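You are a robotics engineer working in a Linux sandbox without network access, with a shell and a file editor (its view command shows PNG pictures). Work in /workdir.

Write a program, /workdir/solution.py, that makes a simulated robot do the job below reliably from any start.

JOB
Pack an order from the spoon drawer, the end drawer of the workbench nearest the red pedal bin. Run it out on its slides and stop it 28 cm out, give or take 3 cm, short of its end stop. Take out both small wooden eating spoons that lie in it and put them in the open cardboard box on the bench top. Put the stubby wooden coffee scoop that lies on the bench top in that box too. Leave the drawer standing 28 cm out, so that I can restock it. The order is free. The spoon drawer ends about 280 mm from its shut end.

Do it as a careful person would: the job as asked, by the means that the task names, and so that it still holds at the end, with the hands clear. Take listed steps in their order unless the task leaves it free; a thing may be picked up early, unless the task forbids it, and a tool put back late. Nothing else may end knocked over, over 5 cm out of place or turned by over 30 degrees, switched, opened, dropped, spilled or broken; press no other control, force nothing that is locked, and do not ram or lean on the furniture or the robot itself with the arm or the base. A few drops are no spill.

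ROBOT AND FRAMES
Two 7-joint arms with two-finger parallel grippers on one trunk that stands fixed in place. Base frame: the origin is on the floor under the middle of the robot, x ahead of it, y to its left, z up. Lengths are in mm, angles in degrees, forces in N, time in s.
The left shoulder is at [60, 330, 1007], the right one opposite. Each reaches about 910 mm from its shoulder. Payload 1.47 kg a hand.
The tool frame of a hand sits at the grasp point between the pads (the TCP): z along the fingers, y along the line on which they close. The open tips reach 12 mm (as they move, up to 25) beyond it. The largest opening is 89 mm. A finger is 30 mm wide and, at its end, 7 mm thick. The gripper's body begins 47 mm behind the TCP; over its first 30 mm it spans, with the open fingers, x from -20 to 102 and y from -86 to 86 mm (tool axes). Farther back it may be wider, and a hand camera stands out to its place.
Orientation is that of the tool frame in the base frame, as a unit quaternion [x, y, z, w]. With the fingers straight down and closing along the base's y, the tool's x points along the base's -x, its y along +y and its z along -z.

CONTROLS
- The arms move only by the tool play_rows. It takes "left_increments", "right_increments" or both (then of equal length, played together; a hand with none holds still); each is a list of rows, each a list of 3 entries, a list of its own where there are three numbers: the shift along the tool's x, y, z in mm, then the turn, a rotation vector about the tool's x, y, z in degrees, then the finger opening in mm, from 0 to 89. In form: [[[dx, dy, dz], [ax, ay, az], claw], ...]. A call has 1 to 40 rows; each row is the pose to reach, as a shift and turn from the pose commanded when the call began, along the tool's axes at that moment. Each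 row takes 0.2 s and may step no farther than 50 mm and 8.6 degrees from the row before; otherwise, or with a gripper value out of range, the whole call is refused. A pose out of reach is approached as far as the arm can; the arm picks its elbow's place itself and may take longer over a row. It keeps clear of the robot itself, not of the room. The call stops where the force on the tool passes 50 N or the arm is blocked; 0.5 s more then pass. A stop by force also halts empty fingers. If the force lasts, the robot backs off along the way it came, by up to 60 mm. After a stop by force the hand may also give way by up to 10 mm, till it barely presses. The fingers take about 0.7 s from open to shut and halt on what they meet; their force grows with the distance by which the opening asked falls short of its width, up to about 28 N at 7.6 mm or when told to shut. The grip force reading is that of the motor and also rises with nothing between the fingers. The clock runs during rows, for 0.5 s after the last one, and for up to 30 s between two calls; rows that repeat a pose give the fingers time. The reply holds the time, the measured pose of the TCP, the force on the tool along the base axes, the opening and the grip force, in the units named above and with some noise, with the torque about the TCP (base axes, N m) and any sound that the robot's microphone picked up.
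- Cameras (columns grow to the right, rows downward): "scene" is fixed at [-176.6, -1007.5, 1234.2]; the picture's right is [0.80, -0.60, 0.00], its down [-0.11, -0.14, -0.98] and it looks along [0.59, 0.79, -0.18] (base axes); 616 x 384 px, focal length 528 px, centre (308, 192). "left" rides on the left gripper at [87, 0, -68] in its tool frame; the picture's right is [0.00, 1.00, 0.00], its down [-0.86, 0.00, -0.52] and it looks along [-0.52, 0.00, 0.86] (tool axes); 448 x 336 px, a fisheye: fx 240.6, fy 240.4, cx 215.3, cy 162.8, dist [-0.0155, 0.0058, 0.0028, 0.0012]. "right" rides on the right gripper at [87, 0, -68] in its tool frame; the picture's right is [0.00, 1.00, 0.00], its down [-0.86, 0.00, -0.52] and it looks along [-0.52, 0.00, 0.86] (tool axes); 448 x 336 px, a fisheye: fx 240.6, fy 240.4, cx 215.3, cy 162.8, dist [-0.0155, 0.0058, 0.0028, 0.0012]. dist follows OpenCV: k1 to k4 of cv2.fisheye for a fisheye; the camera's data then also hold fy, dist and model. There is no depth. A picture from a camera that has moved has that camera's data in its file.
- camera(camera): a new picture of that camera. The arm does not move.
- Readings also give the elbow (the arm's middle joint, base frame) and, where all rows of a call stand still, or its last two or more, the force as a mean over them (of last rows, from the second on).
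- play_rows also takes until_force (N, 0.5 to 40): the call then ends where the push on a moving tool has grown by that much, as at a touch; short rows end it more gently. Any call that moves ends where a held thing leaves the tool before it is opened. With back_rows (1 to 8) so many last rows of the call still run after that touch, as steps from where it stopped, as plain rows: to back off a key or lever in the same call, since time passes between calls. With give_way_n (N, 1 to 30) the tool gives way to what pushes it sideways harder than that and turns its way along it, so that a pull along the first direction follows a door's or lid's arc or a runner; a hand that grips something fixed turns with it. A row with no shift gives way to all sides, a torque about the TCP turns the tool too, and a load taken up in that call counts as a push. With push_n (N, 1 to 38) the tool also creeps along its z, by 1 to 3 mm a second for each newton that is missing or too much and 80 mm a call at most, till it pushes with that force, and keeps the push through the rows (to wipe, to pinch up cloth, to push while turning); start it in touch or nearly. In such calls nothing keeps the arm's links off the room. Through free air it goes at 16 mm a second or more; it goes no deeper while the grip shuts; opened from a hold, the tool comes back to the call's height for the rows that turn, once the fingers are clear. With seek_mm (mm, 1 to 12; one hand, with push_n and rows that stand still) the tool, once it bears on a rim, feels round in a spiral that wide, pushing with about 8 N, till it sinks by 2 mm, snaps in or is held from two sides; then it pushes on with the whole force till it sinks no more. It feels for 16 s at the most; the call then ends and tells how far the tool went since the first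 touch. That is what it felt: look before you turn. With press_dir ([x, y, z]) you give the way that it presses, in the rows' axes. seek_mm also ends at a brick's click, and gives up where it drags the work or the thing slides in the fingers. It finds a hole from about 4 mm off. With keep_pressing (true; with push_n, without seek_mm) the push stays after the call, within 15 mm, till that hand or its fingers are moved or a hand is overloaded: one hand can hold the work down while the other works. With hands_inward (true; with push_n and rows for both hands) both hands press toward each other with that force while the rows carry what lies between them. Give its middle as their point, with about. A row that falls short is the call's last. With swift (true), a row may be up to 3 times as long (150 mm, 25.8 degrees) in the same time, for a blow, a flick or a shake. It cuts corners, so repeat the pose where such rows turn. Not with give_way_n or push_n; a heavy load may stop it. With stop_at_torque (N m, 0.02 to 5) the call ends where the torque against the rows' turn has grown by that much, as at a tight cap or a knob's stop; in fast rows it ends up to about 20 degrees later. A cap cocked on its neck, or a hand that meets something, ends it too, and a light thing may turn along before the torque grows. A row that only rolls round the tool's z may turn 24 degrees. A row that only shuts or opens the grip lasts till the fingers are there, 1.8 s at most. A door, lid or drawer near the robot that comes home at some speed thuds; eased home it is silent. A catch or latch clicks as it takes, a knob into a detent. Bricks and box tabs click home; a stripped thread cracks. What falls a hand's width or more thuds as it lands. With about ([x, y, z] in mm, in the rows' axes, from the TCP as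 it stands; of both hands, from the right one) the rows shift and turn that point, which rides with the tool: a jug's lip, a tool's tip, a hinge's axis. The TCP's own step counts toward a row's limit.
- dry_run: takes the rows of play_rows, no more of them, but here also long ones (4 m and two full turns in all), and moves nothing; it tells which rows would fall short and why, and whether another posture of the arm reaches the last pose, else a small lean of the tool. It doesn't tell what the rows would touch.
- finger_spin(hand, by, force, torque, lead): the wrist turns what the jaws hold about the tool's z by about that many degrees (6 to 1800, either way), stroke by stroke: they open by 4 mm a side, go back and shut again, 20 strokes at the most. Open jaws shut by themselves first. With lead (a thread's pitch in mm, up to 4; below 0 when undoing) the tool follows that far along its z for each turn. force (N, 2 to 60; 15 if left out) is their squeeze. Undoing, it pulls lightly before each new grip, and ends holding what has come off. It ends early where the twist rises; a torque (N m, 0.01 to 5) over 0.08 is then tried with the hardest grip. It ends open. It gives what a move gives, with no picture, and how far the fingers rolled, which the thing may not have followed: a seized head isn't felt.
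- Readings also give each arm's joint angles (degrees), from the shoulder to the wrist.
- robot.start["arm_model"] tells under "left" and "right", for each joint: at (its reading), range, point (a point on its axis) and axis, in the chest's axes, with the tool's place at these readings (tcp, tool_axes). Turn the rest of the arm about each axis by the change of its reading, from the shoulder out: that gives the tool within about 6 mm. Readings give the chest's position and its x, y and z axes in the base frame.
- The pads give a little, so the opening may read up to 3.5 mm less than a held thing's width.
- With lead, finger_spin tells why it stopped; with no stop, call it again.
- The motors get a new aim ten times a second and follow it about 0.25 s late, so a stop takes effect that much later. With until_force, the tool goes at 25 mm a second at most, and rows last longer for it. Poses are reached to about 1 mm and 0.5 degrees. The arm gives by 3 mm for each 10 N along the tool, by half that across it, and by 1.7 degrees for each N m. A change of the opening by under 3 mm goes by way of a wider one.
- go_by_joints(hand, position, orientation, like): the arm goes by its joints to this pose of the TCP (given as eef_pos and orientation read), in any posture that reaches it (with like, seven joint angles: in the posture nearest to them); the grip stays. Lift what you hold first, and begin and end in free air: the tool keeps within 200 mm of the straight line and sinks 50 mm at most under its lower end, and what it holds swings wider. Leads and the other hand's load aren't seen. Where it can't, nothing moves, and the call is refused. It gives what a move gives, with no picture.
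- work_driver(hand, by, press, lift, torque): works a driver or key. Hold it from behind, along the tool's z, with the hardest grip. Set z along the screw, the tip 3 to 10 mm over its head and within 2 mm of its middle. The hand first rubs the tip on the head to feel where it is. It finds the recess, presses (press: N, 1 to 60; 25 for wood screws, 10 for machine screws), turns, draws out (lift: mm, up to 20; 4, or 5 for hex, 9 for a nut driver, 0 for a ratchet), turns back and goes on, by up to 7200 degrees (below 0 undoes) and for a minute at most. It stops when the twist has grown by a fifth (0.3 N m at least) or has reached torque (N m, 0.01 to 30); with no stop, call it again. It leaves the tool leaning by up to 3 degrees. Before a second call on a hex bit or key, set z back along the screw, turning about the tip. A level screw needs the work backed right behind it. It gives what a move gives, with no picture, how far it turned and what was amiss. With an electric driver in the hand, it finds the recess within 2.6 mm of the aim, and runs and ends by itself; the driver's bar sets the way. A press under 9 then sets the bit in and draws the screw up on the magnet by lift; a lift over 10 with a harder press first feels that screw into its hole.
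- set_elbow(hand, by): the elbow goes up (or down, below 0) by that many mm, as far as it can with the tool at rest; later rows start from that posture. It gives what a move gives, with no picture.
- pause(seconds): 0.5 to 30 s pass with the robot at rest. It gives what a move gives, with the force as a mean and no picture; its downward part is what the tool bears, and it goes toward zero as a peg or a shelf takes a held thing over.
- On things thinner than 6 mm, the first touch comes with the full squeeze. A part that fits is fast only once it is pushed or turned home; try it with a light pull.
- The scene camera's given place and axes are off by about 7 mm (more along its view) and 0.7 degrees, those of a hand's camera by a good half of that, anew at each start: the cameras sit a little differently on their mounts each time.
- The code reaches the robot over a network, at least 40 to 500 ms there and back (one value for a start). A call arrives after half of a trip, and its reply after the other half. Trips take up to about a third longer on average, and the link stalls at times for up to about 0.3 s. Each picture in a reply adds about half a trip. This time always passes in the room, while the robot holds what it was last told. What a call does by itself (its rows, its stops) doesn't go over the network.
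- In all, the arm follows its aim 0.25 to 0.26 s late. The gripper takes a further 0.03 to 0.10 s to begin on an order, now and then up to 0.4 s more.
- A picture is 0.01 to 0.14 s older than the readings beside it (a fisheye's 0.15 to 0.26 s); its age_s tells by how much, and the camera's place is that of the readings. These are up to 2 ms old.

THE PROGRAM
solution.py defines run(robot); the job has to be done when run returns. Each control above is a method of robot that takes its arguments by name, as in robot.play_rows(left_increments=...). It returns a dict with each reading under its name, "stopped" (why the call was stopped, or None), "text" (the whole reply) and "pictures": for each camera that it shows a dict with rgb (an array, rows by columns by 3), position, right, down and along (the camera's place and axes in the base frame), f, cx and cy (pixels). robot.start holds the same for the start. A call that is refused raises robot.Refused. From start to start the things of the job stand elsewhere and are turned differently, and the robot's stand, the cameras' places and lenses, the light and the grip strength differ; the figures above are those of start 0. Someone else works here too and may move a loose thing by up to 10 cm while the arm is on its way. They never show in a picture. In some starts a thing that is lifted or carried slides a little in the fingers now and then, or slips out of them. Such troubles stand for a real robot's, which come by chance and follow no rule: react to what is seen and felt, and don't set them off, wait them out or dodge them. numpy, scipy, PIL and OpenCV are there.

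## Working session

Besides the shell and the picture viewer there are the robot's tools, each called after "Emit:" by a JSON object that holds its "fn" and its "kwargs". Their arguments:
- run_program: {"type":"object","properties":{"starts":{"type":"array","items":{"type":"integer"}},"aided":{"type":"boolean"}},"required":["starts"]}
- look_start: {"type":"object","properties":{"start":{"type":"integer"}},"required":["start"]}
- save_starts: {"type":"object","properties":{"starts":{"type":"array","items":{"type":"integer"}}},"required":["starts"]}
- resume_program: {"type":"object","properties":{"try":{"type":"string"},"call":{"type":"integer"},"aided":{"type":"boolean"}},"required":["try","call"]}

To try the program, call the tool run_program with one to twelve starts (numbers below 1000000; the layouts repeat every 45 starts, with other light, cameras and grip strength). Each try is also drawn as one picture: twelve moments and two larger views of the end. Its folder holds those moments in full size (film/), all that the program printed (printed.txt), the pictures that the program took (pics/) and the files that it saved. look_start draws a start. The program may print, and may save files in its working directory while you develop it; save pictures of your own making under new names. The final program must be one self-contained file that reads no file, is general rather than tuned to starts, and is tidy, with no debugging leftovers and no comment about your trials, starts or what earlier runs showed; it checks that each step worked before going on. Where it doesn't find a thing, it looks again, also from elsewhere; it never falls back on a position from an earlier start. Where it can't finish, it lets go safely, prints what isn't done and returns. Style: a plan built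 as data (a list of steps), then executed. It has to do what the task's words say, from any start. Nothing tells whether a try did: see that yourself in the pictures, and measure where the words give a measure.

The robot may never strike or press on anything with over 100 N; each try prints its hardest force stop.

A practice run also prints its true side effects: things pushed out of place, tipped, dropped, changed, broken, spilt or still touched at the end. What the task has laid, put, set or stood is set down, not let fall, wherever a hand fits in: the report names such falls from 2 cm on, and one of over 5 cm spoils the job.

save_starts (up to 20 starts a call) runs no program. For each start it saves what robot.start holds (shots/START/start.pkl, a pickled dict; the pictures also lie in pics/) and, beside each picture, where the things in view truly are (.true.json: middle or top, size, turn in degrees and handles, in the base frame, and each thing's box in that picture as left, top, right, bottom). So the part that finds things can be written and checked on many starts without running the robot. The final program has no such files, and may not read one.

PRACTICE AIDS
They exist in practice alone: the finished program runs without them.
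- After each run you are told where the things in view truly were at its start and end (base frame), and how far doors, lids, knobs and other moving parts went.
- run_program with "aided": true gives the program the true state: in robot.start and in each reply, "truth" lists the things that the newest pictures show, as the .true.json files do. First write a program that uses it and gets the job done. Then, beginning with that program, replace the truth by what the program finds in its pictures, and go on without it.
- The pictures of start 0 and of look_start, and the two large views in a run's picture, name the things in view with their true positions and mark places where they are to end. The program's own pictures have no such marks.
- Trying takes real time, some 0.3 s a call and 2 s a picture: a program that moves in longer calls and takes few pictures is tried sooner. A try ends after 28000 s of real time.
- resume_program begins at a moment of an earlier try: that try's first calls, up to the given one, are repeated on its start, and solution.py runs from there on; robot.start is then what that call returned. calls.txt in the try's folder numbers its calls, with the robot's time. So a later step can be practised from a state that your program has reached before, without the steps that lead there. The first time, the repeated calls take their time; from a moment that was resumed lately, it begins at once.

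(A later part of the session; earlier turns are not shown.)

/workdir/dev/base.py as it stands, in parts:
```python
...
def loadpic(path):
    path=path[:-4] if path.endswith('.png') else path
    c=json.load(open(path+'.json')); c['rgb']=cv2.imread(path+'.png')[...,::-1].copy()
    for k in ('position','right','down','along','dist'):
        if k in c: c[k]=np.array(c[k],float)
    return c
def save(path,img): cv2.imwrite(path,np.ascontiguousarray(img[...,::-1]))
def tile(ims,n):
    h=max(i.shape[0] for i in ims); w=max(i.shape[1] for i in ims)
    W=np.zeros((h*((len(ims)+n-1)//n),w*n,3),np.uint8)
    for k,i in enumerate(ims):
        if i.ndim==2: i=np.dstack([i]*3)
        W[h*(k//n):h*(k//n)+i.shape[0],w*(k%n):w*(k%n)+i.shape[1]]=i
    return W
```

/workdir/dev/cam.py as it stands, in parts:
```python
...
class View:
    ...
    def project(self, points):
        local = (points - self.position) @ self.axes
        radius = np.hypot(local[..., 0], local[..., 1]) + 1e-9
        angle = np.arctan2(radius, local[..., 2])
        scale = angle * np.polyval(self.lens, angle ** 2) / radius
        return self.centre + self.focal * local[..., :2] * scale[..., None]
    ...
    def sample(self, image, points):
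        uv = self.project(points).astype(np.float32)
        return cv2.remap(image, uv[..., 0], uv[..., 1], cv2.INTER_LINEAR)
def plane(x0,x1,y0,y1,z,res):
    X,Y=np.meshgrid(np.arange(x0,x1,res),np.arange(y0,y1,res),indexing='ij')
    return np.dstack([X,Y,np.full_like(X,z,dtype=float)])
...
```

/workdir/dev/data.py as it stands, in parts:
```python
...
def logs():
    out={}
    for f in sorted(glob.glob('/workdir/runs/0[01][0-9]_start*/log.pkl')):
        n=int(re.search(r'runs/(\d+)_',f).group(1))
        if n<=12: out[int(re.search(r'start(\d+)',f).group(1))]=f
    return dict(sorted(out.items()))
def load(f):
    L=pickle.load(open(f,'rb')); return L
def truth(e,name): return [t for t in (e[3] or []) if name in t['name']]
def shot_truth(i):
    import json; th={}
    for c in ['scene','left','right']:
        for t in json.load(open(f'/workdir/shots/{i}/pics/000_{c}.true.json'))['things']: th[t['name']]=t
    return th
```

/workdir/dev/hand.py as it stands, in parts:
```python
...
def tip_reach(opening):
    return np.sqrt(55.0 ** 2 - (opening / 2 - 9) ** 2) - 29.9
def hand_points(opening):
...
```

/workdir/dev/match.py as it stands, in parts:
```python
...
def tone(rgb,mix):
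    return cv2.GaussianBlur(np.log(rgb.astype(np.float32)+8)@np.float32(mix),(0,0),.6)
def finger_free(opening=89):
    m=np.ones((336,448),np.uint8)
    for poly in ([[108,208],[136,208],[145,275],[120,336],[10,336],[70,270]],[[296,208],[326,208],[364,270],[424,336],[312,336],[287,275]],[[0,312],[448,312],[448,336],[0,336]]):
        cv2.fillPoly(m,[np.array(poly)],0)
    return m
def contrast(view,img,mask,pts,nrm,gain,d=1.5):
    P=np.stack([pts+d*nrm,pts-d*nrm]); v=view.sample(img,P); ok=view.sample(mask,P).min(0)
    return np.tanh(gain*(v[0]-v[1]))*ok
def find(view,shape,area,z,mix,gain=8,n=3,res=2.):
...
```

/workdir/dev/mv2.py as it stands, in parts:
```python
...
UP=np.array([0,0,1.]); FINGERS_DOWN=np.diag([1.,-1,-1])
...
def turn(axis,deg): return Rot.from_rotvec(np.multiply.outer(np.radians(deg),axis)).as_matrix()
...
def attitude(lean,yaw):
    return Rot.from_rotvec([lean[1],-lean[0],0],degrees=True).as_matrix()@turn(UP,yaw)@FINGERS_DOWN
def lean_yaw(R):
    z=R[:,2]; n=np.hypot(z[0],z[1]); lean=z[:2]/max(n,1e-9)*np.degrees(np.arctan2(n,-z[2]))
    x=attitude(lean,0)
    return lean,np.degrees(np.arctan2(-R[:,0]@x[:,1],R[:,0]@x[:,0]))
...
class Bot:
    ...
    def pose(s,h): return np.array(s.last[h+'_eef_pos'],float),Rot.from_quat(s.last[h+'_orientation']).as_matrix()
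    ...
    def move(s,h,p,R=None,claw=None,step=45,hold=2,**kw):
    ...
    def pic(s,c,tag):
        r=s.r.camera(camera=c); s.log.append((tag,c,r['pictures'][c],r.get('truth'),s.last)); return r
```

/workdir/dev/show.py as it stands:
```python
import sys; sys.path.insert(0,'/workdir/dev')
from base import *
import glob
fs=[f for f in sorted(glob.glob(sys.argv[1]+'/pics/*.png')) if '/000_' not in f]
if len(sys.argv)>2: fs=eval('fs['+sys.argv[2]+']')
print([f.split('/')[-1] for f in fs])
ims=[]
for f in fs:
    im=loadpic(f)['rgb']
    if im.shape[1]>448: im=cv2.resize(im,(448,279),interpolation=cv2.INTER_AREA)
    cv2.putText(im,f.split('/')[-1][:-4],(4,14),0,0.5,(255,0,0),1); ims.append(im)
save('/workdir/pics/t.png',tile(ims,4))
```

View /workdir/pics/t.png

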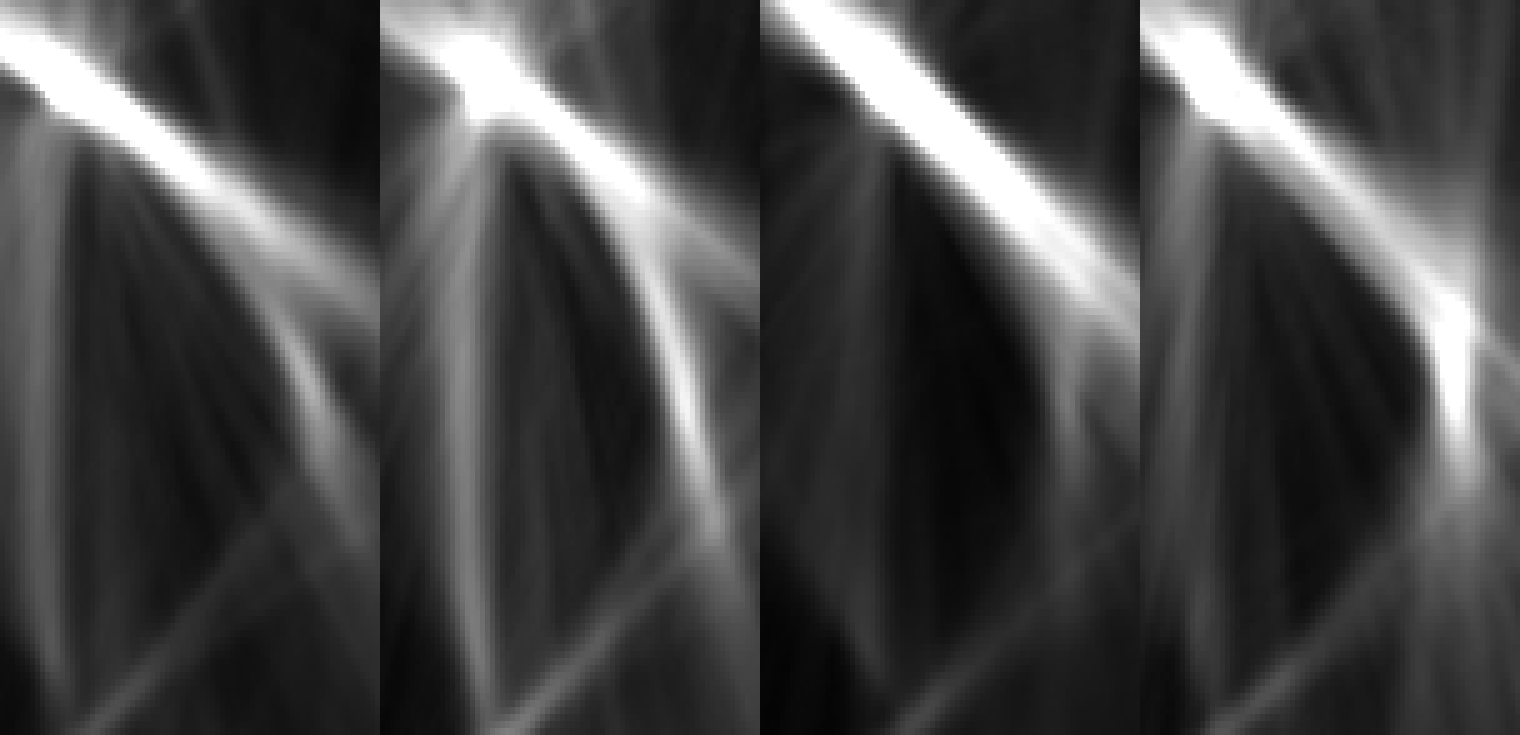

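```bash
cd /workdir; cat > dev/t_b.py <<'E'
import sys; sys.path.insert(0,'/workdir/dev')
from base import *; from data import *; from match import *
cal=pickle.load(open('dev/cal.pkl','rb'))
def box_outline(eye):
    P=[];N=[]
    for k in (0,1):
        profile=np.array([[133.5,63,90],[153,86,51],[134,63.5,0]])
        for s in (1,-1):
            n=s*np.eye(3)[k]
            line=profile[np.argmax((profile[:,k]-eye@n)/(eye[2]-profile[:,2]))]
            for t in np.linspace(-1,1,(24,40)[k])*(profile[0,1-k]-6):
                P.append(n*line[k]+t*np.eye(3)[1-k]+line[2]*UP); N.append(n)
    return np.array(P),np.array(N)
def findbox(view,area,mix,gain):
    out=find(view,box_outline(np.array([0,0,100.])),area,880,mix,gain,n=4,res=3.)
    img=tone(view.rgb,mix); mask=finger_free(); res=[]
    for _,q,c in out:
        for d in (8,3,1.5):
            pts,nrm=box_outline((view.position-[q[0],q[1],880])@turn(UP,q[2]))
            def score(q):
                T=turn(UP,q[2]); return contrast(view,img,mask,pts@T.T+[q[0],q[1],880],nrm@T.T,gain,d).mean()
            r=minimize(lambda q:-score(q),q,method='Nelder-Mead',options=dict(initial_simplex=q+np.vstack([np.zeros(3),np.eye(3)*d]),xatol=.1,fatol=1e-3)); q=r.x
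        res.append((-r.fun,q,c))
    return sorted(res,key=lambda o:-o[0])
def evb(tag,idx,mix,gain,area):
    pos=[];neg=[];err=[];t0=time.time()
    for i,f in logs().items():
        L=load(f); e=[e for e in L if e[0]==tag][idx]; hd=shot_truth(i)['spoon drawer']['handles'][0]
        out=findbox(View(e[2],cal[i,e[1]]),np.array(area)+[hd[0],hd[0],hd[1],hd[1]],mix,gain)
        t=truth(e,'box')[0]; o=out[0]; a=np.radians(t['yaw']); d=o[1][:2]-t['centre'][:2]
        if np.hypot(*d)<12:
            pos.append((round(o[0],2),i)); err.append([d@[np.cos(a),np.sin(a)],d@[-np.sin(a),np.cos(a)],(o[1][2]-t['yaw']+90)%180-90,*d])
        else: pos.append((0,i)); print('miss',i,d.round(),t['centre'],o)
        neg.append((round(max([o[0] for o in out if np.hypot(*(o[1][:2]-t['centre'][:2]))>12]+[0]),2),i))
    err=np.array(err)
    print(tag,idx,mix,gain,'t',round((time.time()-t0)/45,2),'\n pos',[(float(a),b) for a,b in sorted(pos)[:7]],'med',np.median([p[0] for p in pos]),'\n neg',[(float(a),b) for a,b in sorted(neg)[::-1][:4]],'\n err mean',err.mean(0).round(1),'sd',err.std(0).round(1),'max',np.abs(err-err.mean(0)).max(0).round(1))
if __name__=='__main__':
  for mix,g in (([0,0,1],3),([-.5,0,1.5],2)):
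    evb('box',-1,mix,g,[40,330,-400,200])
    evb('survey',0,mix,g,[40,330,-400,200])
E
python3 dev/t_b.py
cat > dev/t.py <<'E'
import sys; sys.path.insert(0,'/workdir/dev')
from base import *; from data import *; from match import *
cal=pickle.load(open('dev/cal.pkl','rb'))
ims=[]
for i,f in list(logs().items())[0:45:5]:
    L=load(f); hd=np.array(shot_truth(i)['spoon drawer']['handles'][0])
    e=L[0]; v=View(e[2],cal[i,'left'])
    ims.append(v.sample(v.rgb,plane(hd[0]-80,hd[0]+200,hd[1]-100,hd[1]+400,880,1.5))[::-1,::-1])
    e=[e for e in L if e[0]=='handle'][1]; v=View(e[2],cal[i,'left'])
    ims.append(v.sample(v.rgb,plane(hd[0]-70,hd[0]+70,hd[1]-125,hd[1]+125,735,.75))[::-1,::-1])
    e=[e for e in L if e[0]=='drawer'][0]; v=View(e[2],cal[i,'left'])
    ims.append(v.sample(v.rgb,plane(hd[0]-280-70,hd[0]-280+210,hd[1]-250,hd[1]+250,811,1.5))[::-1,::-1])
save('pics/t.png',tile(ims,6))
E
python3 dev/t.py
```

```text
box -1 [0, 0, 1] 3 t 0.61 
 pos [(0.39, 43), (0.4, 14), (0.42, 4), (0.42, 18), (0.43, 30), (0.47, 33), (0.47, 40)] med 0.67 
 neg [(0.52, 37), (0.51, 31), (0.5, 20), (0.48, 10)] 
 err mean [-1.1  1.3  0.1  1.3  3.1] sd [2.5 3.4 0.6 2.1 2.1] max [5.6 9.9 3.1 5.7 5.5]
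survey 0 [0, 0, 1] 3 t 0.65 
 pos [(0.37, 39), (0.46, 10), (0.49, 29), (0.5, 4), (0.5, 21), (0.5, 40), (0.52, 16)] med 0.61 
 neg [(0.51, 3), (0.49, 15), (0.44, 24), (0.43, 2)] 
 err mean [-0.6  1.9  0.2  0.8  0.1] sd [1.  2.  0.8 2.  2.1] max [2.6 4.4 2.9 4.9 5. ]
miss 4 [-6. 10.] [797.0, -11.0, 925.0] (np.float64(0.43387579917907715), array([ 7.90531142e+02, -6.20798465e-01,  3.99439291e+01]), np.float32(0.4618197))
miss 18 [-8. 12.] [742.0, -114.0, 925.0] (np.float64(0.4337027966976166), array([ 734.39730973, -102.1386538 ,   36.50977095]), np.float32(0.45858425))
box -1 [-0.5, 0, 1.5] 2 t 0.6 
 pos [(0.0, 4), (0.0, 18), (0.35, 14), (0.38, 30), (0.4, 40), (0.4, 43), (0.41, 33)] med 0.61 
 neg [(0.48, 37), (0.45, 31), (0.43, 18), (0.43, 13)] 
 err mean [-1.2  1.   0.   1.6  3. ] sd [2.4 3.3 0.3 1.7 2.2] max [5.5 9.5 1.1 4.8 5.6]
survey 0 [-0.5, 0, 1.5] 2 t 0.59 
 pos [(0.31, 39), (0.38, 10), (0.43, 4), (0.43, 21), (0.43, 29), (0.44, 23), (0.44, 40)] med 0.53 
 neg [(0.45, 24), (0.45, 3), (0.43, 15), (0.37, 37)] 
 err mean [-0.6  1.9  0.2  0.8  0. ] sd [1.  2.  0.8 2.  2. ] max [2.7 4.2 2.7 5.  4.8]
```

View /workdir/pics/t.png

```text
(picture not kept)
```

```bash
cd /workdir; cat > dev/t.py <<'E'
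import sys; sys.path.insert(0,'/workdir/dev')
from t_b import *
ims=[]
for i,tag in ((4,'box'),(18,'box'),(43,'box'),(39,'survey'),(10,'survey'),(30,'box')):
    e=[e for e in load(logs()[i]) if e[0]==tag][-1]; v=View(e[2],cal[i,e[1]]); t=truth(e,'box')[0]; T=turn(UP,t['yaw']); c=np.r_[t['centre'][:2],880]+T@[-1.75,3,0]
    pts,n=box_outline((v.position-c)@T); uv=v.project(pts@T.T+c); o=(uv.mean(0)-[110,100]).astype(int).clip(0,[228,136])
    im=cv2.resize(v.rgb[o[1]:o[1]+200,o[0]:o[0]+220],None,fx=3,fy=3,interpolation=cv2.INTER_CUBIC)
    for p in (uv-o+.5)*3: cv2.circle(im,(int(p[0]),int(p[1])),1,(255,0,0),-1)
    ims.append(im); print(i,e[1],cal[i,e[1]].round(1))
save('pics/t.png',tile(ims,3))
E
python3 dev/t.py
```

```text
4 right [ 4.4 -0.5  0.3  0.1 -0.3  0.1]
18 right [ 6.5  1.5  1.3 -0.1  0.2  0.3]
43 right [-1.4  1.7 -1.2 -0.2  0.1 -0.1]
39 left [ 1.3  2.1  2.7 -0.3  0.3 -0.1]
10 left [ 5.4  0.8 -0.2 -0.2  0.2 -0. ]
30 right [-0.4  2.5 -3.2 -0.2  0.   0.1]
```

View /workdir/pics/t.png

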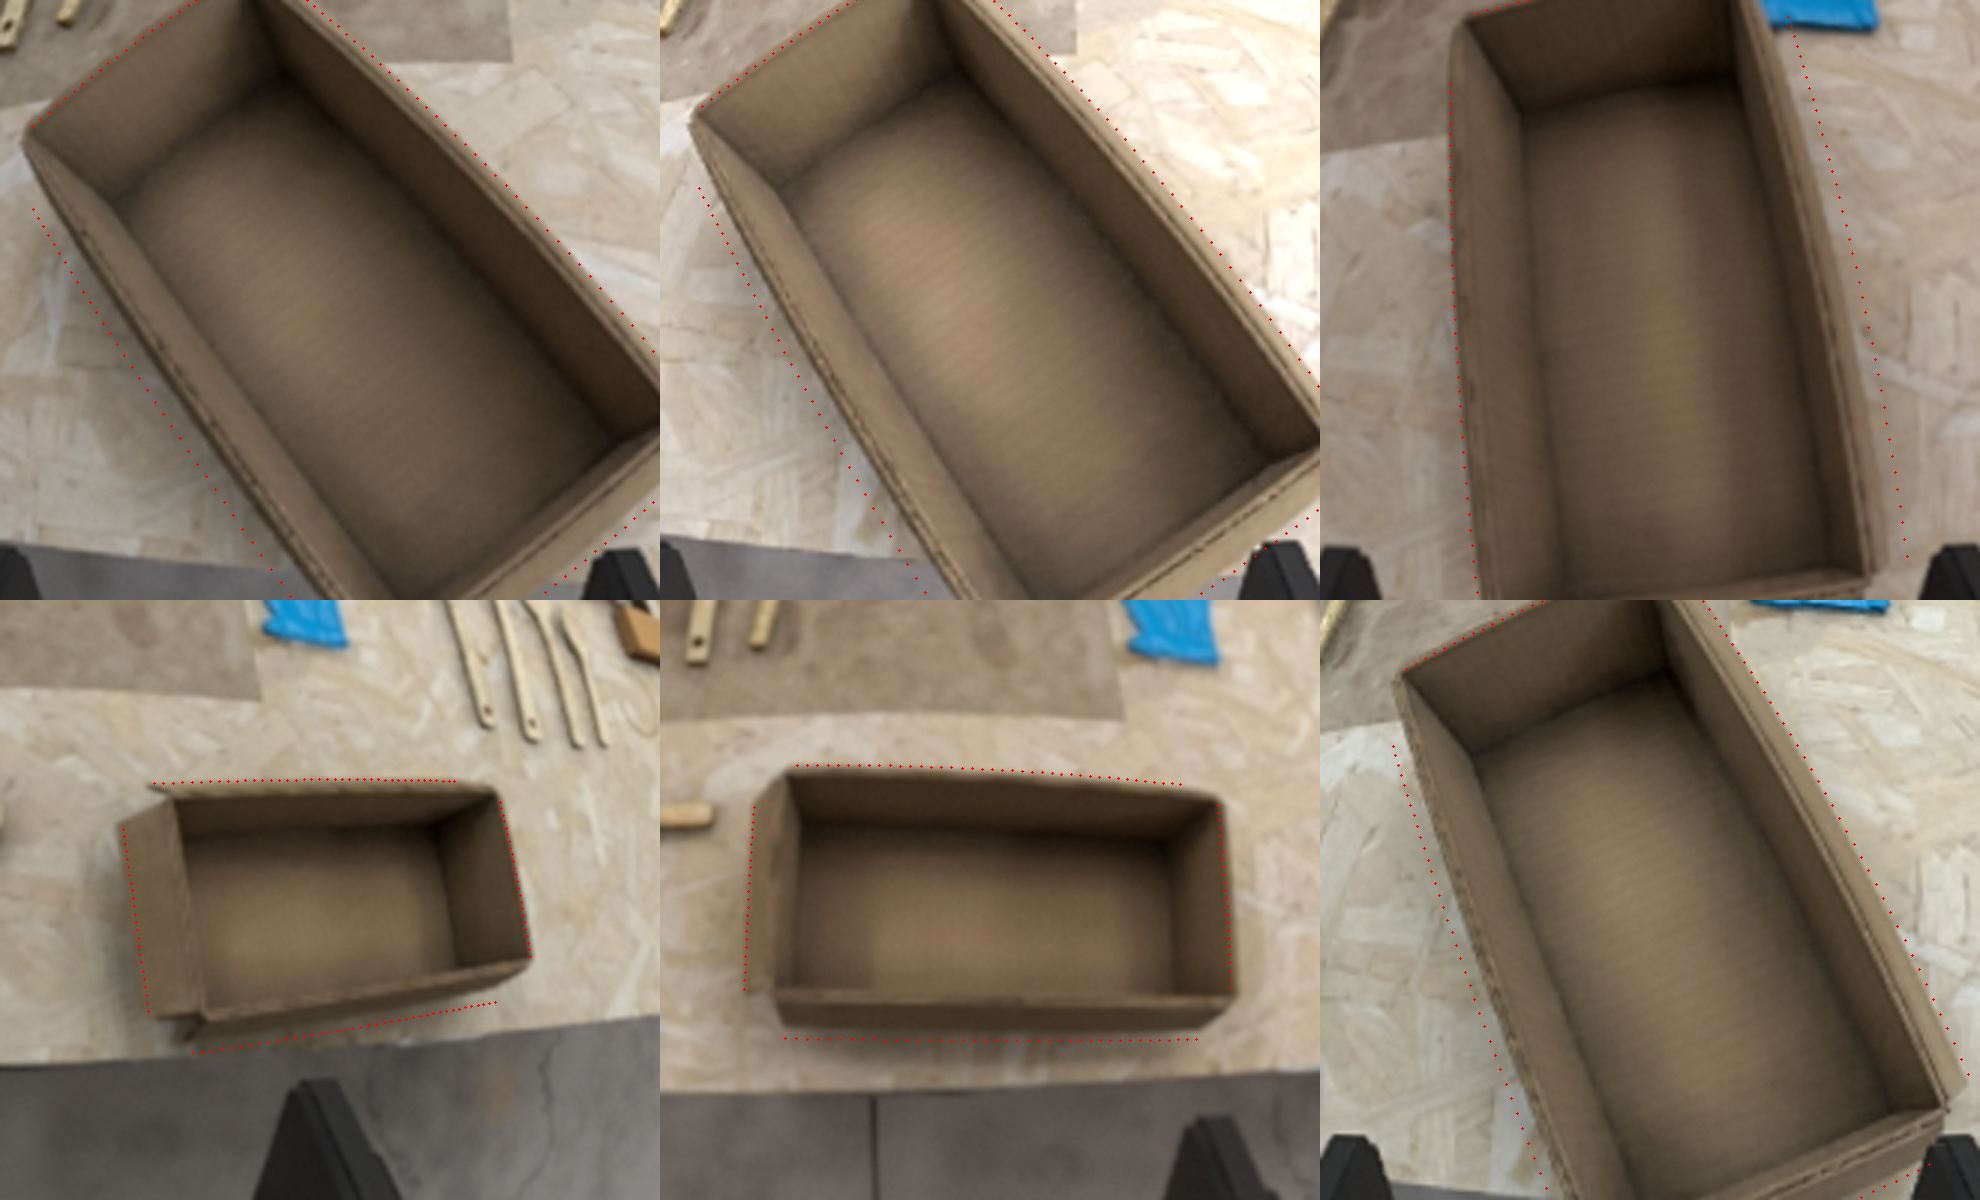

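```bash
cd /workdir; cat > dev/t.py <<'E'
import sys; sys.path.insert(0,'/workdir/dev')
from base import *; from data import *; from match import *
cal=pickle.load(open('dev/cal.pkl','rb'))
offs=np.arange(8,26,.5); zs=np.arange(890,950,1.)
acc={k:np.zeros((len(zs),len(offs))) for k in range(4)}
for i,f in logs().items():
  for e in load(f):
    if e[0] not in('box','survey','cal') or not truth(e,'box'): continue
    v=View(e[2],cal[i,e[1]]); t=truth(e,'box')[0]; T=turn(UP,t['yaw']); c=np.array(t['centre'])*[1,1,0]
    img=tone(v.rgb,[0,0,1]); mask=finger_free()
    for k,(n,h,l) in enumerate((([1,0,0],135,50),([-1,0,0],135,50),([0,1,0],64,110),([0,-1,0],64,110))):
        n=T@n; w=np.cross(UP,n)
        r=((v.position-c)@n-h)/(v.position[2]-970)
        if not -.25<r<.3: continue
        for s in np.linspace(-l,l,7):
            P=c+s*w+(h+offs)[None,:,None]*n+zs[:,None,None]*UP
            a=v.sample(img,P+n*1.2); b=v.sample(img,P-n*1.2); ok=v.sample(mask,P)
            acc[k]+=np.clip((a-b)*2,0,1)**2*ok
for k in range(4):
    A=acc[k]; i,j=np.unravel_index(A.argmax(),A.shape); print(k,zs[i],offs[j]+(135 if k<2 else 64),A[i,j].round(),[(zs[i],offs[A[i].argmax()]+(135 if k<2 else 64),A[i].max().round()) for i in range(10,55,8)])
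E
python3 dev/t.py | sed 's/np.float64//g'
```

```text
0 928.0 153.5 121.0 [((900.0), (159.5), (51.0)), ((908.0), (157.5), (62.0)), ((916.0), (155.5), (84.0)), ((924.0), (154.0), (114.0)), ((932.0), (153.0), (118.0)), ((940.0), (151.5), (93.0))]
1 925.0 153.5 237.0 [((900.0), (157.5), (102.0)), ((908.0), (156.5), (135.0)), ((916.0), (155.0), (183.0)), ((924.0), (153.5), (235.0)), ((932.0), (152.5), (216.0)), ((940.0), (151.0), (183.0))]
2 926.0 82.5 135.0 [((900.0), (82.5), (54.0)), ((908.0), (82.5), (68.0)), ((916.0), (83.0), (95.0)), ((924.0), (82.5), (130.0)), ((932.0), (82.0), (122.0)), ((940.0), (82.5), (92.0))]
3 929.0 83.0 230.0 [((900.0), (85.0), (71.0)), ((908.0), (84.5), (101.0)), ((916.0), (84.0), (151.0)), ((924.0), (83.5), (213.0)), ((932.0), (83.0), (226.0)), ((940.0), (83.0), (170.0))]
```

```bash
cd /workdir; sed -i 's/\[153,86,51\]/[153.5,83,47]/; s/for d in (8,3,1.5)/for d in (8,3)/; s/for mix,g in ((\[0,0,1\],3),(\[-.5,0,1.5\],2))/for mix,g in (([0,0,1],2),([0,0,1],3))/' dev/t_b.py; python3 dev/t_b.py
```

```text
box -1 [0, 0, 1] 2 t 0.63 
 pos [(0.53, 29), (0.57, 9), (0.57, 24), (0.59, 35), (0.59, 36), (0.6, 25), (0.61, 14)] med 0.71 
 neg [(0.52, 1), (0.51, 20), (0.51, 10), (0.49, 37)] 
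 err mean [-1.7  1.  -0.1  0.4  2.1] sd [2.  1.5 0.4 1.2 2. ] max [4.5 3.4 1.2 3.6 3.9]
survey 0 [0, 0, 1] 2 t 0.57 
 pos [(0.54, 40), (0.55, 23), (0.56, 29), (0.57, 4), (0.58, 12), (0.59, 31), (0.61, 1)] med 0.67 
 neg [(0.58, 10), (0.54, 32), (0.5, 24), (0.49, 38)] 
 err mean [-0.5  1.7  0.1  0.6 -0. ] sd [1.  1.6 0.6 1.7 1.8] max [2.5 3.6 1.5 4.6 4.8]
box -1 [0, 0, 1] 3 t 0.62 
 pos [(0.67, 29), (0.69, 9), (0.71, 24), (0.71, 36), (0.72, 35), (0.74, 14), (0.74, 16)] med 0.84 
 neg [(0.6, 20), (0.58, 10), (0.57, 40), (0.57, 37)] 
 err mean [-1.6  0.7 -0.1  0.4  2. ] sd [2.2 1.3 0.3 1.1 2.1] max [6.9 3.2 1.1 4.  6.2]
survey 0 [0, 0, 1] 3 t 0.66 
 pos [(0.63, 23), (0.63, 40), (0.65, 29), (0.66, 31), (0.68, 4), (0.68, 12), (0.7, 1)] med 0.79 
 neg [(0.62, 32), (0.6, 24), (0.59, 35), (0.58, 39)] 
 err mean [-0.3  1.4  0.1  0.3  0.1] sd [1.  1.6 0.6 1.6 1.7] max [2.8 4.1 1.8 5.1 4.7]
```

```bash
cd /workdir; cat > dev/fk.py <<'E'
import pickle,numpy as np
from scipy.spatial.transform import Rotation as Rot
S=pickle.load(open('/workdir/shots/0/start.pkl','rb'))
def fk(h,q):
    m=S['arm_model'][h]; J=m['joints']; R=np.eye(3); t=np.array(S['chest position'],float); P=[];A=[]
    for j,a in zip(J,q):
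        p=np.array(j['point'],float); ax=np.array(j['axis'],float)
        P.append(R@p+t); A.append(R@ax)
        r=Rot.from_rotvec(ax*np.radians(a-j['at'])).as_matrix()
        t=t+R@(p-r@p); R=R@r
    return np.array(P),np.array(A),R@np.array(m['tcp'],float)+t,R@np.array(m['tool_axes']).T
E
cat > dev/t.py <<'E'
import sys; sys.path.insert(0,'/workdir/dev')
from fk import *; from data import *; from mv2 import *
print(S['arm_model']['left'])
np.set_printoptions(suppress=True,precision=0,linewidth=200)
for f in ('runs/014_start44/log.pkl',logs()[44]):
  print(shot_truth(44)['spoon drawer']['handles'])
  for e in load(f):
    if e[1]!='left': continue
    r=e[4]; P,A,t,R=fk('left',r['left_joint angles']); Rm=Rot.from_quat(r['left_orientation']).as_matrix()
    print(e[0],np.array(r['left_eef_pos']),lean_yaw(Rm)[0],'q',np.array(r['left_joint angles']),'wrist',P[5],'rel',P[5]-(t-247*Rm[:,2]),'elbow',P[3])
E
python3 dev/t.py; ls runs/014_start44 runs/014_start44/film
```

```text
{'at': [50.39, -25.17, -15.9, 92.72, -7.19, 111.45, -146.71], 'range': [[-175.0, 175.0], [-116.0, 118.0], [-175.0, 175.0], [-3.0, 181.0], [-175.0, 175.0], [-95.0, 178.0], [-175.0, 175.0]], 'point': [[60.0, 330.0, 0.0], [60.0, 330.0, 0.0], [-19.4, 426.0, 265.2], [20.8, 400.0, 286.7], [269.0, 248.5, 483.5], [269.0, 248.5, 483.5], [332.6, 206.8, 386.5]], 'axis': [[0.0, 0.0, -1.0], [0.7704, 0.6375, 0.0], [0.2711, -0.3277, -0.905], [0.5829, 0.8041, -0.1165], [-0.7779, 0.511, -0.3657], [0.549, 0.8358, 0.0], [0.0, 0.0, 1.0]], 'slides': [False, False, False, False, False, False, False], 'tcp': [332.6, 206.8, 236.7], 'tool_axes': [[-1.0, 0.0002, 0.0], [0.0002, 1.0, 0.0], [0.0, 0.0, -1.0]]}
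[[615.0, -52.0, 735.0]]
runs/014_start44:
calls.txt
film
film.png
log.pkl
pics
printed.txt
solution.py

runs/014_start44/film:
00_0s.png
01_14s.png
02_24s.png
03_35s.png
04_45s.png
05_56s.png
06_78s.png
07_95s.png
08_110s.png
09_125s.png
10_143s.png
11_164s.pngTraceback (most recent call last):
  File "/workdir/dev/t.py", line 9, in <module>
    r=e[4]; P,A,t,R=fk('left',r['left_joint angles']); Rm=Rot.from_quat(r['left_orientation']).as_matrix()
                    ~~^^^^^^^^^^^^^^^^^^^^^^^^^^^^^^^
  File "/workdir/dev/fk.py", line 5, in fk
    m=S['arm_model'][h]; J=m['joints']; R=np.eye(3); t=np.array(S['chest position'],float); P=[];A=[]
                           ~^^^^^^^^^^
KeyError: 'joints'
```

```bash
cd /workdir; python3 - <<'E'
s=open('dev/fk.py').read()
s=s.replace("J=m['joints']; ","J=[dict(point=p,axis=a,at=t) for p,a,t in zip(m['point'],m['axis'],m['at'])]; ")
open('dev/fk.py','w').write(s)
E
python3 dev/t.py | tail -n +2
```

```text
[[615.0, -52.0, 735.0]]
a [667. -49. 734.] [48.  0.] q [  11.   60.   34.   88. -112.   45.   24.] wrist [504.  19. 923.] rel [21. 69. 23.] elbow [ 324.  249. 1118.]
a [668. -50. 727.] [48.  0.] q [  12.   61.   34.   87. -113.   45.   25.] wrist [504.  18. 916.] rel [21. 69. 24.] elbow [ 325.  246. 1113.]
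a [628. -50. 720.] [48.  0.] q [  12.   57.   34.   95. -115.   47.   31.] wrist [471.  15. 914.] rel [26. 65. 29.] elbow [ 317.  245. 1131.]
a [538. -49. 850.] [48.  0.] q [  8.  31.  42. 116. -98.  48.  29.] wrist [ 378.   17. 1042.] rel [24. 67. 27.] elbow [ 236.  270. 1240.]
a [512. -53. 812.] [0. 0.] q [ -3.  51.  57.  94. -47.  62. -40.] wrist [ 483.   17. 1060.] rel [-29.  70.  -0.] elbow [ 307.  299. 1171.]
a [513. -52. 733.] [ 0. -0.] q [ -0.  58.  52.  94. -54.  56. -37.] wrist [487.  20. 980.] rel [-25.  72.  -0.] elbow [ 326.  290. 1135.]
a [512. -53. 724.] [ 0. -0.] q [  0.  59.  51.  94. -54.  55. -37.] wrist [487.  19. 971.] rel [-24.  71.  -0.] elbow [ 328.  288. 1130.]
a [514. -53. 924.] [-0.  0.] q [ -5.  43.  63.  87. -39.  75. -45.] wrist [ 480.   14. 1171.] rel [-34.  68.   0.] elbow [ 281.  301. 1205.]
a [ 500.   21. 1100.] [-0. -0.] q [ -7.  19.  53.  79. -15.  90.  45.] wrist [ 447.   76. 1346.] rel [-54.  53.  -0.] elbow [ 189.  303. 1274.]
[[615.0, -52.0, 735.0]]
survey [ 559.   95. 1247.] [38. -5.] q [ 18.  -9.  10.  96. -14.  57.  33.] wrist [ 358.  155. 1399.] rel [-49.  39. -43.] elbow [  62.  319. 1305.]
cal [ 658.   54. 1102.] [25. -0.] q [ 18.  20.  13.  78. -18.  62. -40.] wrist [ 499.   98. 1300.] rel [-56.  44. -26.] elbow [ 196.  273. 1266.]
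cal [ 620.   77. 1082.] [40. -0.] q [ 23.   3.   5. 110. -32.  35.  49.] wrist [ 423.  136. 1239.] rel [-38.  57. -33.] elbow [ 118.  300. 1298.]
cal [ 659.  104. 1102.] [25.  0.] q [ 23.  14.   1.  85. -12.  58. 104.] wrist [ 494.  139. 1298.] rel [-61.  36. -28.] elbow [ 174.  281. 1278.]
scoop [654. 135. 997.] [40. -5.] q [ 16.   8.   2. 119. -30.  14.  44.] wrist [ 454.  205. 1145.] rel [-40.  51. -40.] elbow [ 149.  303. 1290.]
handle [466. -52. 805.] [55.  0.] q [  14.   33.   44.  126. -109.   62.   48.] wrist [295.  -1. 992.] rel [32. 52. 46.] elbow [ 236.  247. 1233.]
handle [546. -52. 844.] [40. -0.] q [  3.  34.  46. 112. -89.  46.  18.] wrist [ 404.   22. 1048.] rel [18. 73. 14.] elbow [ 252.  281. 1230.]
drawer [396. -52. 929.] [32.  0.] q [-14.   3.  72. 129. -47.  42.  91.] wrist [ 267.   23. 1139.] rel [ 1. 76.  1.] elbow [ 104.  290. 1299.]
drawer [471.   8. 860.] [46. -0.] q [-10.  17.  58. 134. -96.  42. 123.] wrist [ 322.   73. 1061.] rel [29. 64. 29.] elbow [ 177.  306. 1280.]
drawer [ 473. -112.  859.] [46.  0.] q [ 11.  35.  53. 113. -93.  60. 118.] wrist [ 320.  -45. 1056.] rel [25. 67. 26.] elbow [ 244.  252. 1228.]
```

```bash
cd /workdir; cat > dev/e6.py <<'E'
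def tipto(R,p,w=0):
    H=hand_points(w); P=H@R.T; k=H[:,2]>15; low=P[k,2].min(); c=P[k&(P[:,2]<low+.5)].mean(0) if w==0 else R@[0,0,tip_reach(w)]
    return np.array(p,float)-[c[0],c[1],low]
def sp(r): print([(t['centre'],t.get('yaw'),t.get('tilt'),t.get('now')) for t in r['truth'] if 'spoon' in t['name']]); return r
def run(robot):
    b=Bot(robot); h='left'
    p0,R0=b.pose(h)
    for tgt in ([[500,0,900],attitude([20,0],-60)],[[1000,-300,900],attitude([0,0],0)],[[500,0,900],attitude([50,0],110)]):
        rows=[[(R0.T@(np.array(tgt[0])-p0)*k).tolist(),(Rot.from_matrix(R0.T@tgt[1]).as_rotvec(degrees=True)*k).tolist(),30] for k in (.5,1)]
        t0=time.time(); r=robot.dry_run(left_increments=rows); print({k:v for k,v in r.items() if k not in('truth',)},time.time()-t0)
    R=attitude([52,0],-90)
    t=max([t for t in sp(b.pic(h,'a'))['truth'] if 'eating' in t['name']],key=lambda t:t['centre'][0]); c=t['centre']
    y=c[1]-55
    b.move(h,tipto(R,[560,y,770]),R,claw=0)
    b.move(h,tipto(R,[630,y,712]),R,step=15,until_force=5)
    b.move(h,tipto(R,[c[0]+22,y,711]),R,step=10,until_force=5); sp(b.pic(h,'a'))
    b.move(h,tipto(R,[c[0]+22,y,694]),R,step=2,until_force=2); print(b.pose(h)[0]-tipto(R,[0,0,0]))
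    b.move(h,b.pose(h)[0]+[0,0,1.5])
    b.move(h,b.pose(h)[0]+[-45,0,0],step=6,until_force=6); sp(b.pic(h,'a'))
    b.move(h,b.pose(h)[0]+[-45,20,0],step=6,until_force=6); sp(b.pic(h,'a'))
    b.move(h,b.pose(h)[0]+[-70,0,100]); r=sp(b.pic(h,'a'))
E
cat dev/mv2.py dev/hand.py dev/e6.py > solution.py
```

```text
(no output)
```

Emit:
{"fn": "resume_program", "kwargs": {"try": "012_start44", "call": 40, "aided": true}}

```text
start 44: the program ran to its end; ended at 138 s after 16 calls; force stops 0; side effects: none; picture: runs/015_start44/film.png
truly, at the start (base frame, mm): spoon drawer middle [816.0, -52.0, 723.0], slid to 0.0 (shut 0.0, open 330.0); order box middle [826.0, -207.0, 925.0], turned 102.0 degrees; finished coffee scoop middle [758.0, 123.0, 890.0], turned 46.0 degrees
truly, at the end (base frame, mm): spoon drawer middle [536.0, -52.0, 723.0], slid to 279.9 (shut 0.0, open 330.0); finished eating spoon middle [678.0, 9.0, 704.0], turned 92.0 degrees; order box middle [826.0, -207.0, 925.0], turned 102.0 degrees; finished eating spoon middle [528.0, -5.0, 704.0], turned 72.0 degrees; finished coffee scoop middle [758.0, 123.0, 890.0], turned 46.0 degrees
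truly, parts that move: spoon drawer slides from 0 (shut) to 330 (open) mm: 0 at the start, 0 to 279.9 on the way, 279.9 at the end; scoop drawer slides from 0 (shut) to 330 (open) mm: 0 at the start, 0 to 0 on the way, 0 at the end
{'stopped': None, 'text': 'every row is in reach', 'every row is in reach': '', 'pictures': {}} 0.691777229309082
{'stopped': None, 'text': 'left hand would fall short: row 1, 2 (row 1: the arm is stretched; short by 65.0 mm and 5.0 degrees; no clear posture reaches the last pose from here)', 'left hand would fall short': 'row 1, 2 (row 1: the arm is stretched; short by 65.0 mm and 5.0 degrees; no clear posture reaches the last pose from here)', 'pictures': {}} 0.8566529750823975
{'stopped': None, 'text': 'every row is in reach', 'every row is in reach': '', 'pictures': {}} 0.7014014720916748
[([536.0, -52.0, 723.0], None, None, 279.9), ([679.0, 9.0, 704.0], 92.0, 0, None), ([528.0, -5.0, 704.0], 72.0, 0, None)]
move left [545. -46. 791.] 21 err [1.6] F [0.2, -0.3, 1.3] w 0.0 q [  11.   40.   40.  115. -112.   53.   40.] None
move left [615. -46. 733.] 11 err [0.2] F [-0.7, 0.0, -0.1] w 0.0 q [  12.   54.   34.  100. -118.   50.   37.] None
move left [686. -46. 732.] 13 err [8.2] F [-0.6, -0.7, -1.0] w 0.0 q [  12.   60.   32.   87. -118.   45.   30.] stopped in row 11 (left hand): the force on the tool changed by as much as was asked; the commanded pose now lies on the row's line, as far along as the tool got
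[([536.0, -52.0, 723.0], None, None, 279.9), ([679.0, 9.0, 704.0], 92.0, 0, None), ([528.0, -5.0, 704.0], 72.0, 0, None)]
move left [686. -46. 715.] 16 err [13.5] F [0.3, -0.2, -0.1] w 0.0 q [  13.   61.   32.   86. -118.   45.   30.] stopped in row 7 (left hand): the force on the tool changed by as much as was asked; the commanded pose now lies on the row's line, as far along as the tool got
[695.78523983 -44.8        706.38724857]
move left [681. -45. 728.] 3 err [0.6] F [-0.1, -0.2, -0.5] w 0.0 q [  13.   61.   32.   86. -118.   45.   30.] None
move left [635. -45. 728.] 14 err [0.8] F [0.1, 0.0, -0.5] w 0.0 q [  13.   56.   32.   96. -119.   48.   36.] None
[([536.0, -52.0, 723.0], None, None, 279.9), ([678.0, 9.0, 704.0], 92.0, 0, None), ([528.0, -5.0, 704.0], 72.0, 0, None)]
move left [591. -25. 729.] 15 err [1.] F [0.0, -0.3, -0.5] w 0.0 q [  12.   49.   32.  107. -121.   50.   43.] None
[([536.0, -52.0, 723.0], None, None, 279.9), ([678.0, 9.0, 704.0], 92.0, 0, None), ([528.0, -5.0, 704.0], 72.0, 0, None)]
move left [520. -26. 828.] 7 err [0.7] F [-0.1, 0.3, 0.5] w 0.0 q [   9.   29.   41.  123. -107.   50.   40.] None
[([536.0, -52.0, 723.0], None, None, 279.9), ([678.0, 9.0, 704.0], 92.0, 0, None), ([528.0, -5.0, 704.0], 72.0, 0, None)]
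```

```bash
cd /workdir; cat > dev/e7.py <<'E'
def sp(r): print([(t['centre'],t.get('yaw'),t.get('tilt'),t.get('now')) for t in r['truth'] if 'eating' in t['name']]); return r
def rim(b,h,lean,w,inset):
    robot=b.r
    t=max([t for t in sp(b.pic(h,'a'))['truth'] if 'eating' in t['name']],key=lambda t:t['centre'][0]); c=np.array(t['centre'])
    a=t['yaw']; u=turn(UP,a)[:,0]; n=turn(UP,a-90)[:,0]
    R=attitude(lean*n[:2],a-180); z=R[:,2]; y=R[:,1]*np.sign(R[2,1])
    corner=c+56.5*u-(20.3-inset)*n; corner[2]=698+7*np.sin(np.radians(lean))+1
    p=corner+w/2*y-25*z
    b.move(h,p-90*z,R,claw=w); b.pic(h,'a')
    b.move(h,p-12*z,R,step=10,until_force=4)
    b.move(h,p+[0,0,2],R,step=2,until_force=3)
    b.move(h,p-[0,0,6],R,step=1.5,until_force=2); print('touch',b.pose(h)[0]-p)
    b.move(h,b.pose(h)[0]+[0,0,.8]); sp(b.pic(h,'a'))
    R1=b.pose(h)[1]
    rows=[[(R1.T@(-y*(w-k)/2)).tolist(),[0,0,0],k] for k in (14,10,6)]; rows+=[[rows[-1][0],[0,0,0],0]]*3
    b.last=robot.play_rows(left_increments=rows); b.claw[h]=0; print(b.last['left_ft_force'],b.last['left_grip_width'],b.last['stopped']); sp(b.pic(h,'a'))
    b.move(h,b.pose(h)[0]-30*z,step=8); sp(b.pic(h,'a'))
    b.move(h,b.pose(h)[0]+[-70,0,60],step=20); sp(b.pic(h,'a'))
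    b.move(h,[500,20,1100],attitude([0,0],0)); sp(b.pic(h,'a'))
    b.move('right',[430,-160,1070],attitude([0,88],90))
    sp(b.pic('right','side'))
def run(robot):
    b=Bot(robot); rim(b,'left',42,18,1)
E
cat dev/mv2.py dev/hand.py dev/e7.py > solution.py
```

```text
(no output)
```

Emit:
{"fn": "resume_program", "kwargs": {"try": "012_start44", "call": 40, "aided": true}}

```text
start 44: the program ran to its end; ended at 146 s after 18 calls; force stops 0; side effects: none; picture: runs/016_start44/film.png
truly, at the start (base frame, mm): spoon drawer middle [816.0, -52.0, 723.0], slid to 0.0 (shut 0.0, open 330.0); order box middle [826.0, -207.0, 925.0], turned 102.0 degrees; finished coffee scoop middle [758.0, 123.0, 890.0], turned 46.0 degrees
truly, at the end (base frame, mm): spoon drawer middle [536.0, -52.0, 723.0], slid to 279.8 (shut 0.0, open 330.0); finished eating spoon middle [684.0, 8.0, 704.0], turned 89.0 degrees; order box middle [826.0, -207.0, 925.0], turned 102.0 degrees; finished eating spoon middle [528.0, -5.0, 704.0], turned 72.0 degrees; finished coffee scoop middle [758.0, 123.0, 890.0], turned 46.0 degrees
truly, parts that move: spoon drawer slides from 0 (shut) to 330 (open) mm: 0 at the start, 0 to 279.9 on the way, 279.8 at the end
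[([679.0, 9.0, 704.0], 92.0, 0, None), ([528.0, -5.0, 704.0], 72.0, 0, None)]
move left [588.  62. 795.] 20 err [1.7] F [0.2, -0.3, 1.3] w 17.9 q [  -8.   35.   42.  119. -106.   38.   27.] None
move left [640.  64. 737.] 14 err [1.] F [0.3, -0.6, 0.0] w 17.9 q [  -5.   48.   36.  106. -112.   38.   26.] None
move left [648.  64. 730.] 11 err [0.5] F [0.7, 0.4, -0.5] w 17.9 q [  -4.   50.   36.  104. -114.   38.   25.] None
move left [648.  64. 722.] 11 err [4.5] F [-0.1, -0.3, 0.3] w 17.9 q [  -4.   51.   35.  104. -113.   38.   25.] stopped in row 6 (left hand): the force on the tool changed by as much as was asked; the commanded pose now lies on the row's line, as far along as the tool got
touch [ 0.09391018 -0.44163183 -1.48471034]
move left [648.  64. 728.] 3 err [0.1] F [0.4, 0.4, -0.8] w 17.9 q [  -4.   51.   35.  104. -114.   38.   26.] None
[([679.0, 9.0, 704.0], 92.0, 0, None), ([528.0, -5.0, 704.0], 72.0, 0, None)]
[0.1, 0.0, -0.4] 0.0 None
[([684.0, 8.0, 704.0], 89.0, 0, None), ([528.0, -5.0, 704.0], 72.0, 0, None)]
move left [624.  63. 745.] 8 err [0.7] F [0.0, 0.2, -0.6] w 0.0 q [  -5.   45.   36.  110. -113.   38.   28.] None
[([684.0, 8.0, 704.0], 89.0, 0, None), ([528.0, -5.0, 704.0], 72.0, 0, None)]
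move left [553.  63. 805.] 9 err [1.] F [-0.5, -0.3, 0.0] w 0.0 q [  -8.   28.   42.  125. -105.   37.   30.] None
[([684.0, 8.0, 704.0], 89.0, 0, None), ([528.0, -5.0, 704.0], 72.0, 0, None)]
move left [ 500.   20. 1100.] 22 err [1.] F [-0.5, 0.1, 0.1] w 0.0 q [ -9.  21.  57.  78. -18.  90.  46.] None
[([684.0, 8.0, 704.0], 89.0, 0, None), ([528.0, -5.0, 704.0], 72.0, 0, None)]
move right [ 430. -160. 1070.] 28 err [0.2] F [-0.5, -0.1, 0.4] w 88.9 q [  -3.   -7.  -10.  139.   79.   97. -133.] None
[([684.0, 8.0, 704.0], 89.0, 0, None), ([528.0, -5.0, 704.0], 72.0, 0, None)]
```

```bash
cd /workdir; python3 dev/show.py runs/016_start44; python3 - <<'E'
import sys; sys.path.insert(0,'/workdir/dev')
from base import *; import glob
fs=sorted(glob.glob('runs/016_start44/pics/*left.png'))[-7:-3]+sorted(glob.glob('runs/014_start44/pics/*right.png'))[-1:]
print(fs)
ims=[cv2.resize(loadpic(f)['rgb'][120:320,110:330],None,fx=3,fy=3,interpolation=cv2.INTER_CUBIC) for f in fs[:-1]]
ims.append(cv2.resize(loadpic(fs[-1])['rgb'][0:200,60:380],None,fx=2,fy=2,interpolation=cv2.INTER_CUBIC))
ims=[np.clip(i*1.5,0,255).astype(np.uint8) for i in ims]
save('pics/t.png',tile(ims,3))
E
```

```text
['058_left.png', '059_left.png', '062_left.png', '068_left.png', '071_left.png', '073_left.png', '075_left.png', '078_left.png', '081_right.png']
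['runs/016_start44/pics/059_left.png', 'runs/016_start44/pics/062_left.png', 'runs/016_start44/pics/068_left.png', 'runs/016_start44/pics/071_left.png', 'runs/014_start44/pics/088_right.png']
```

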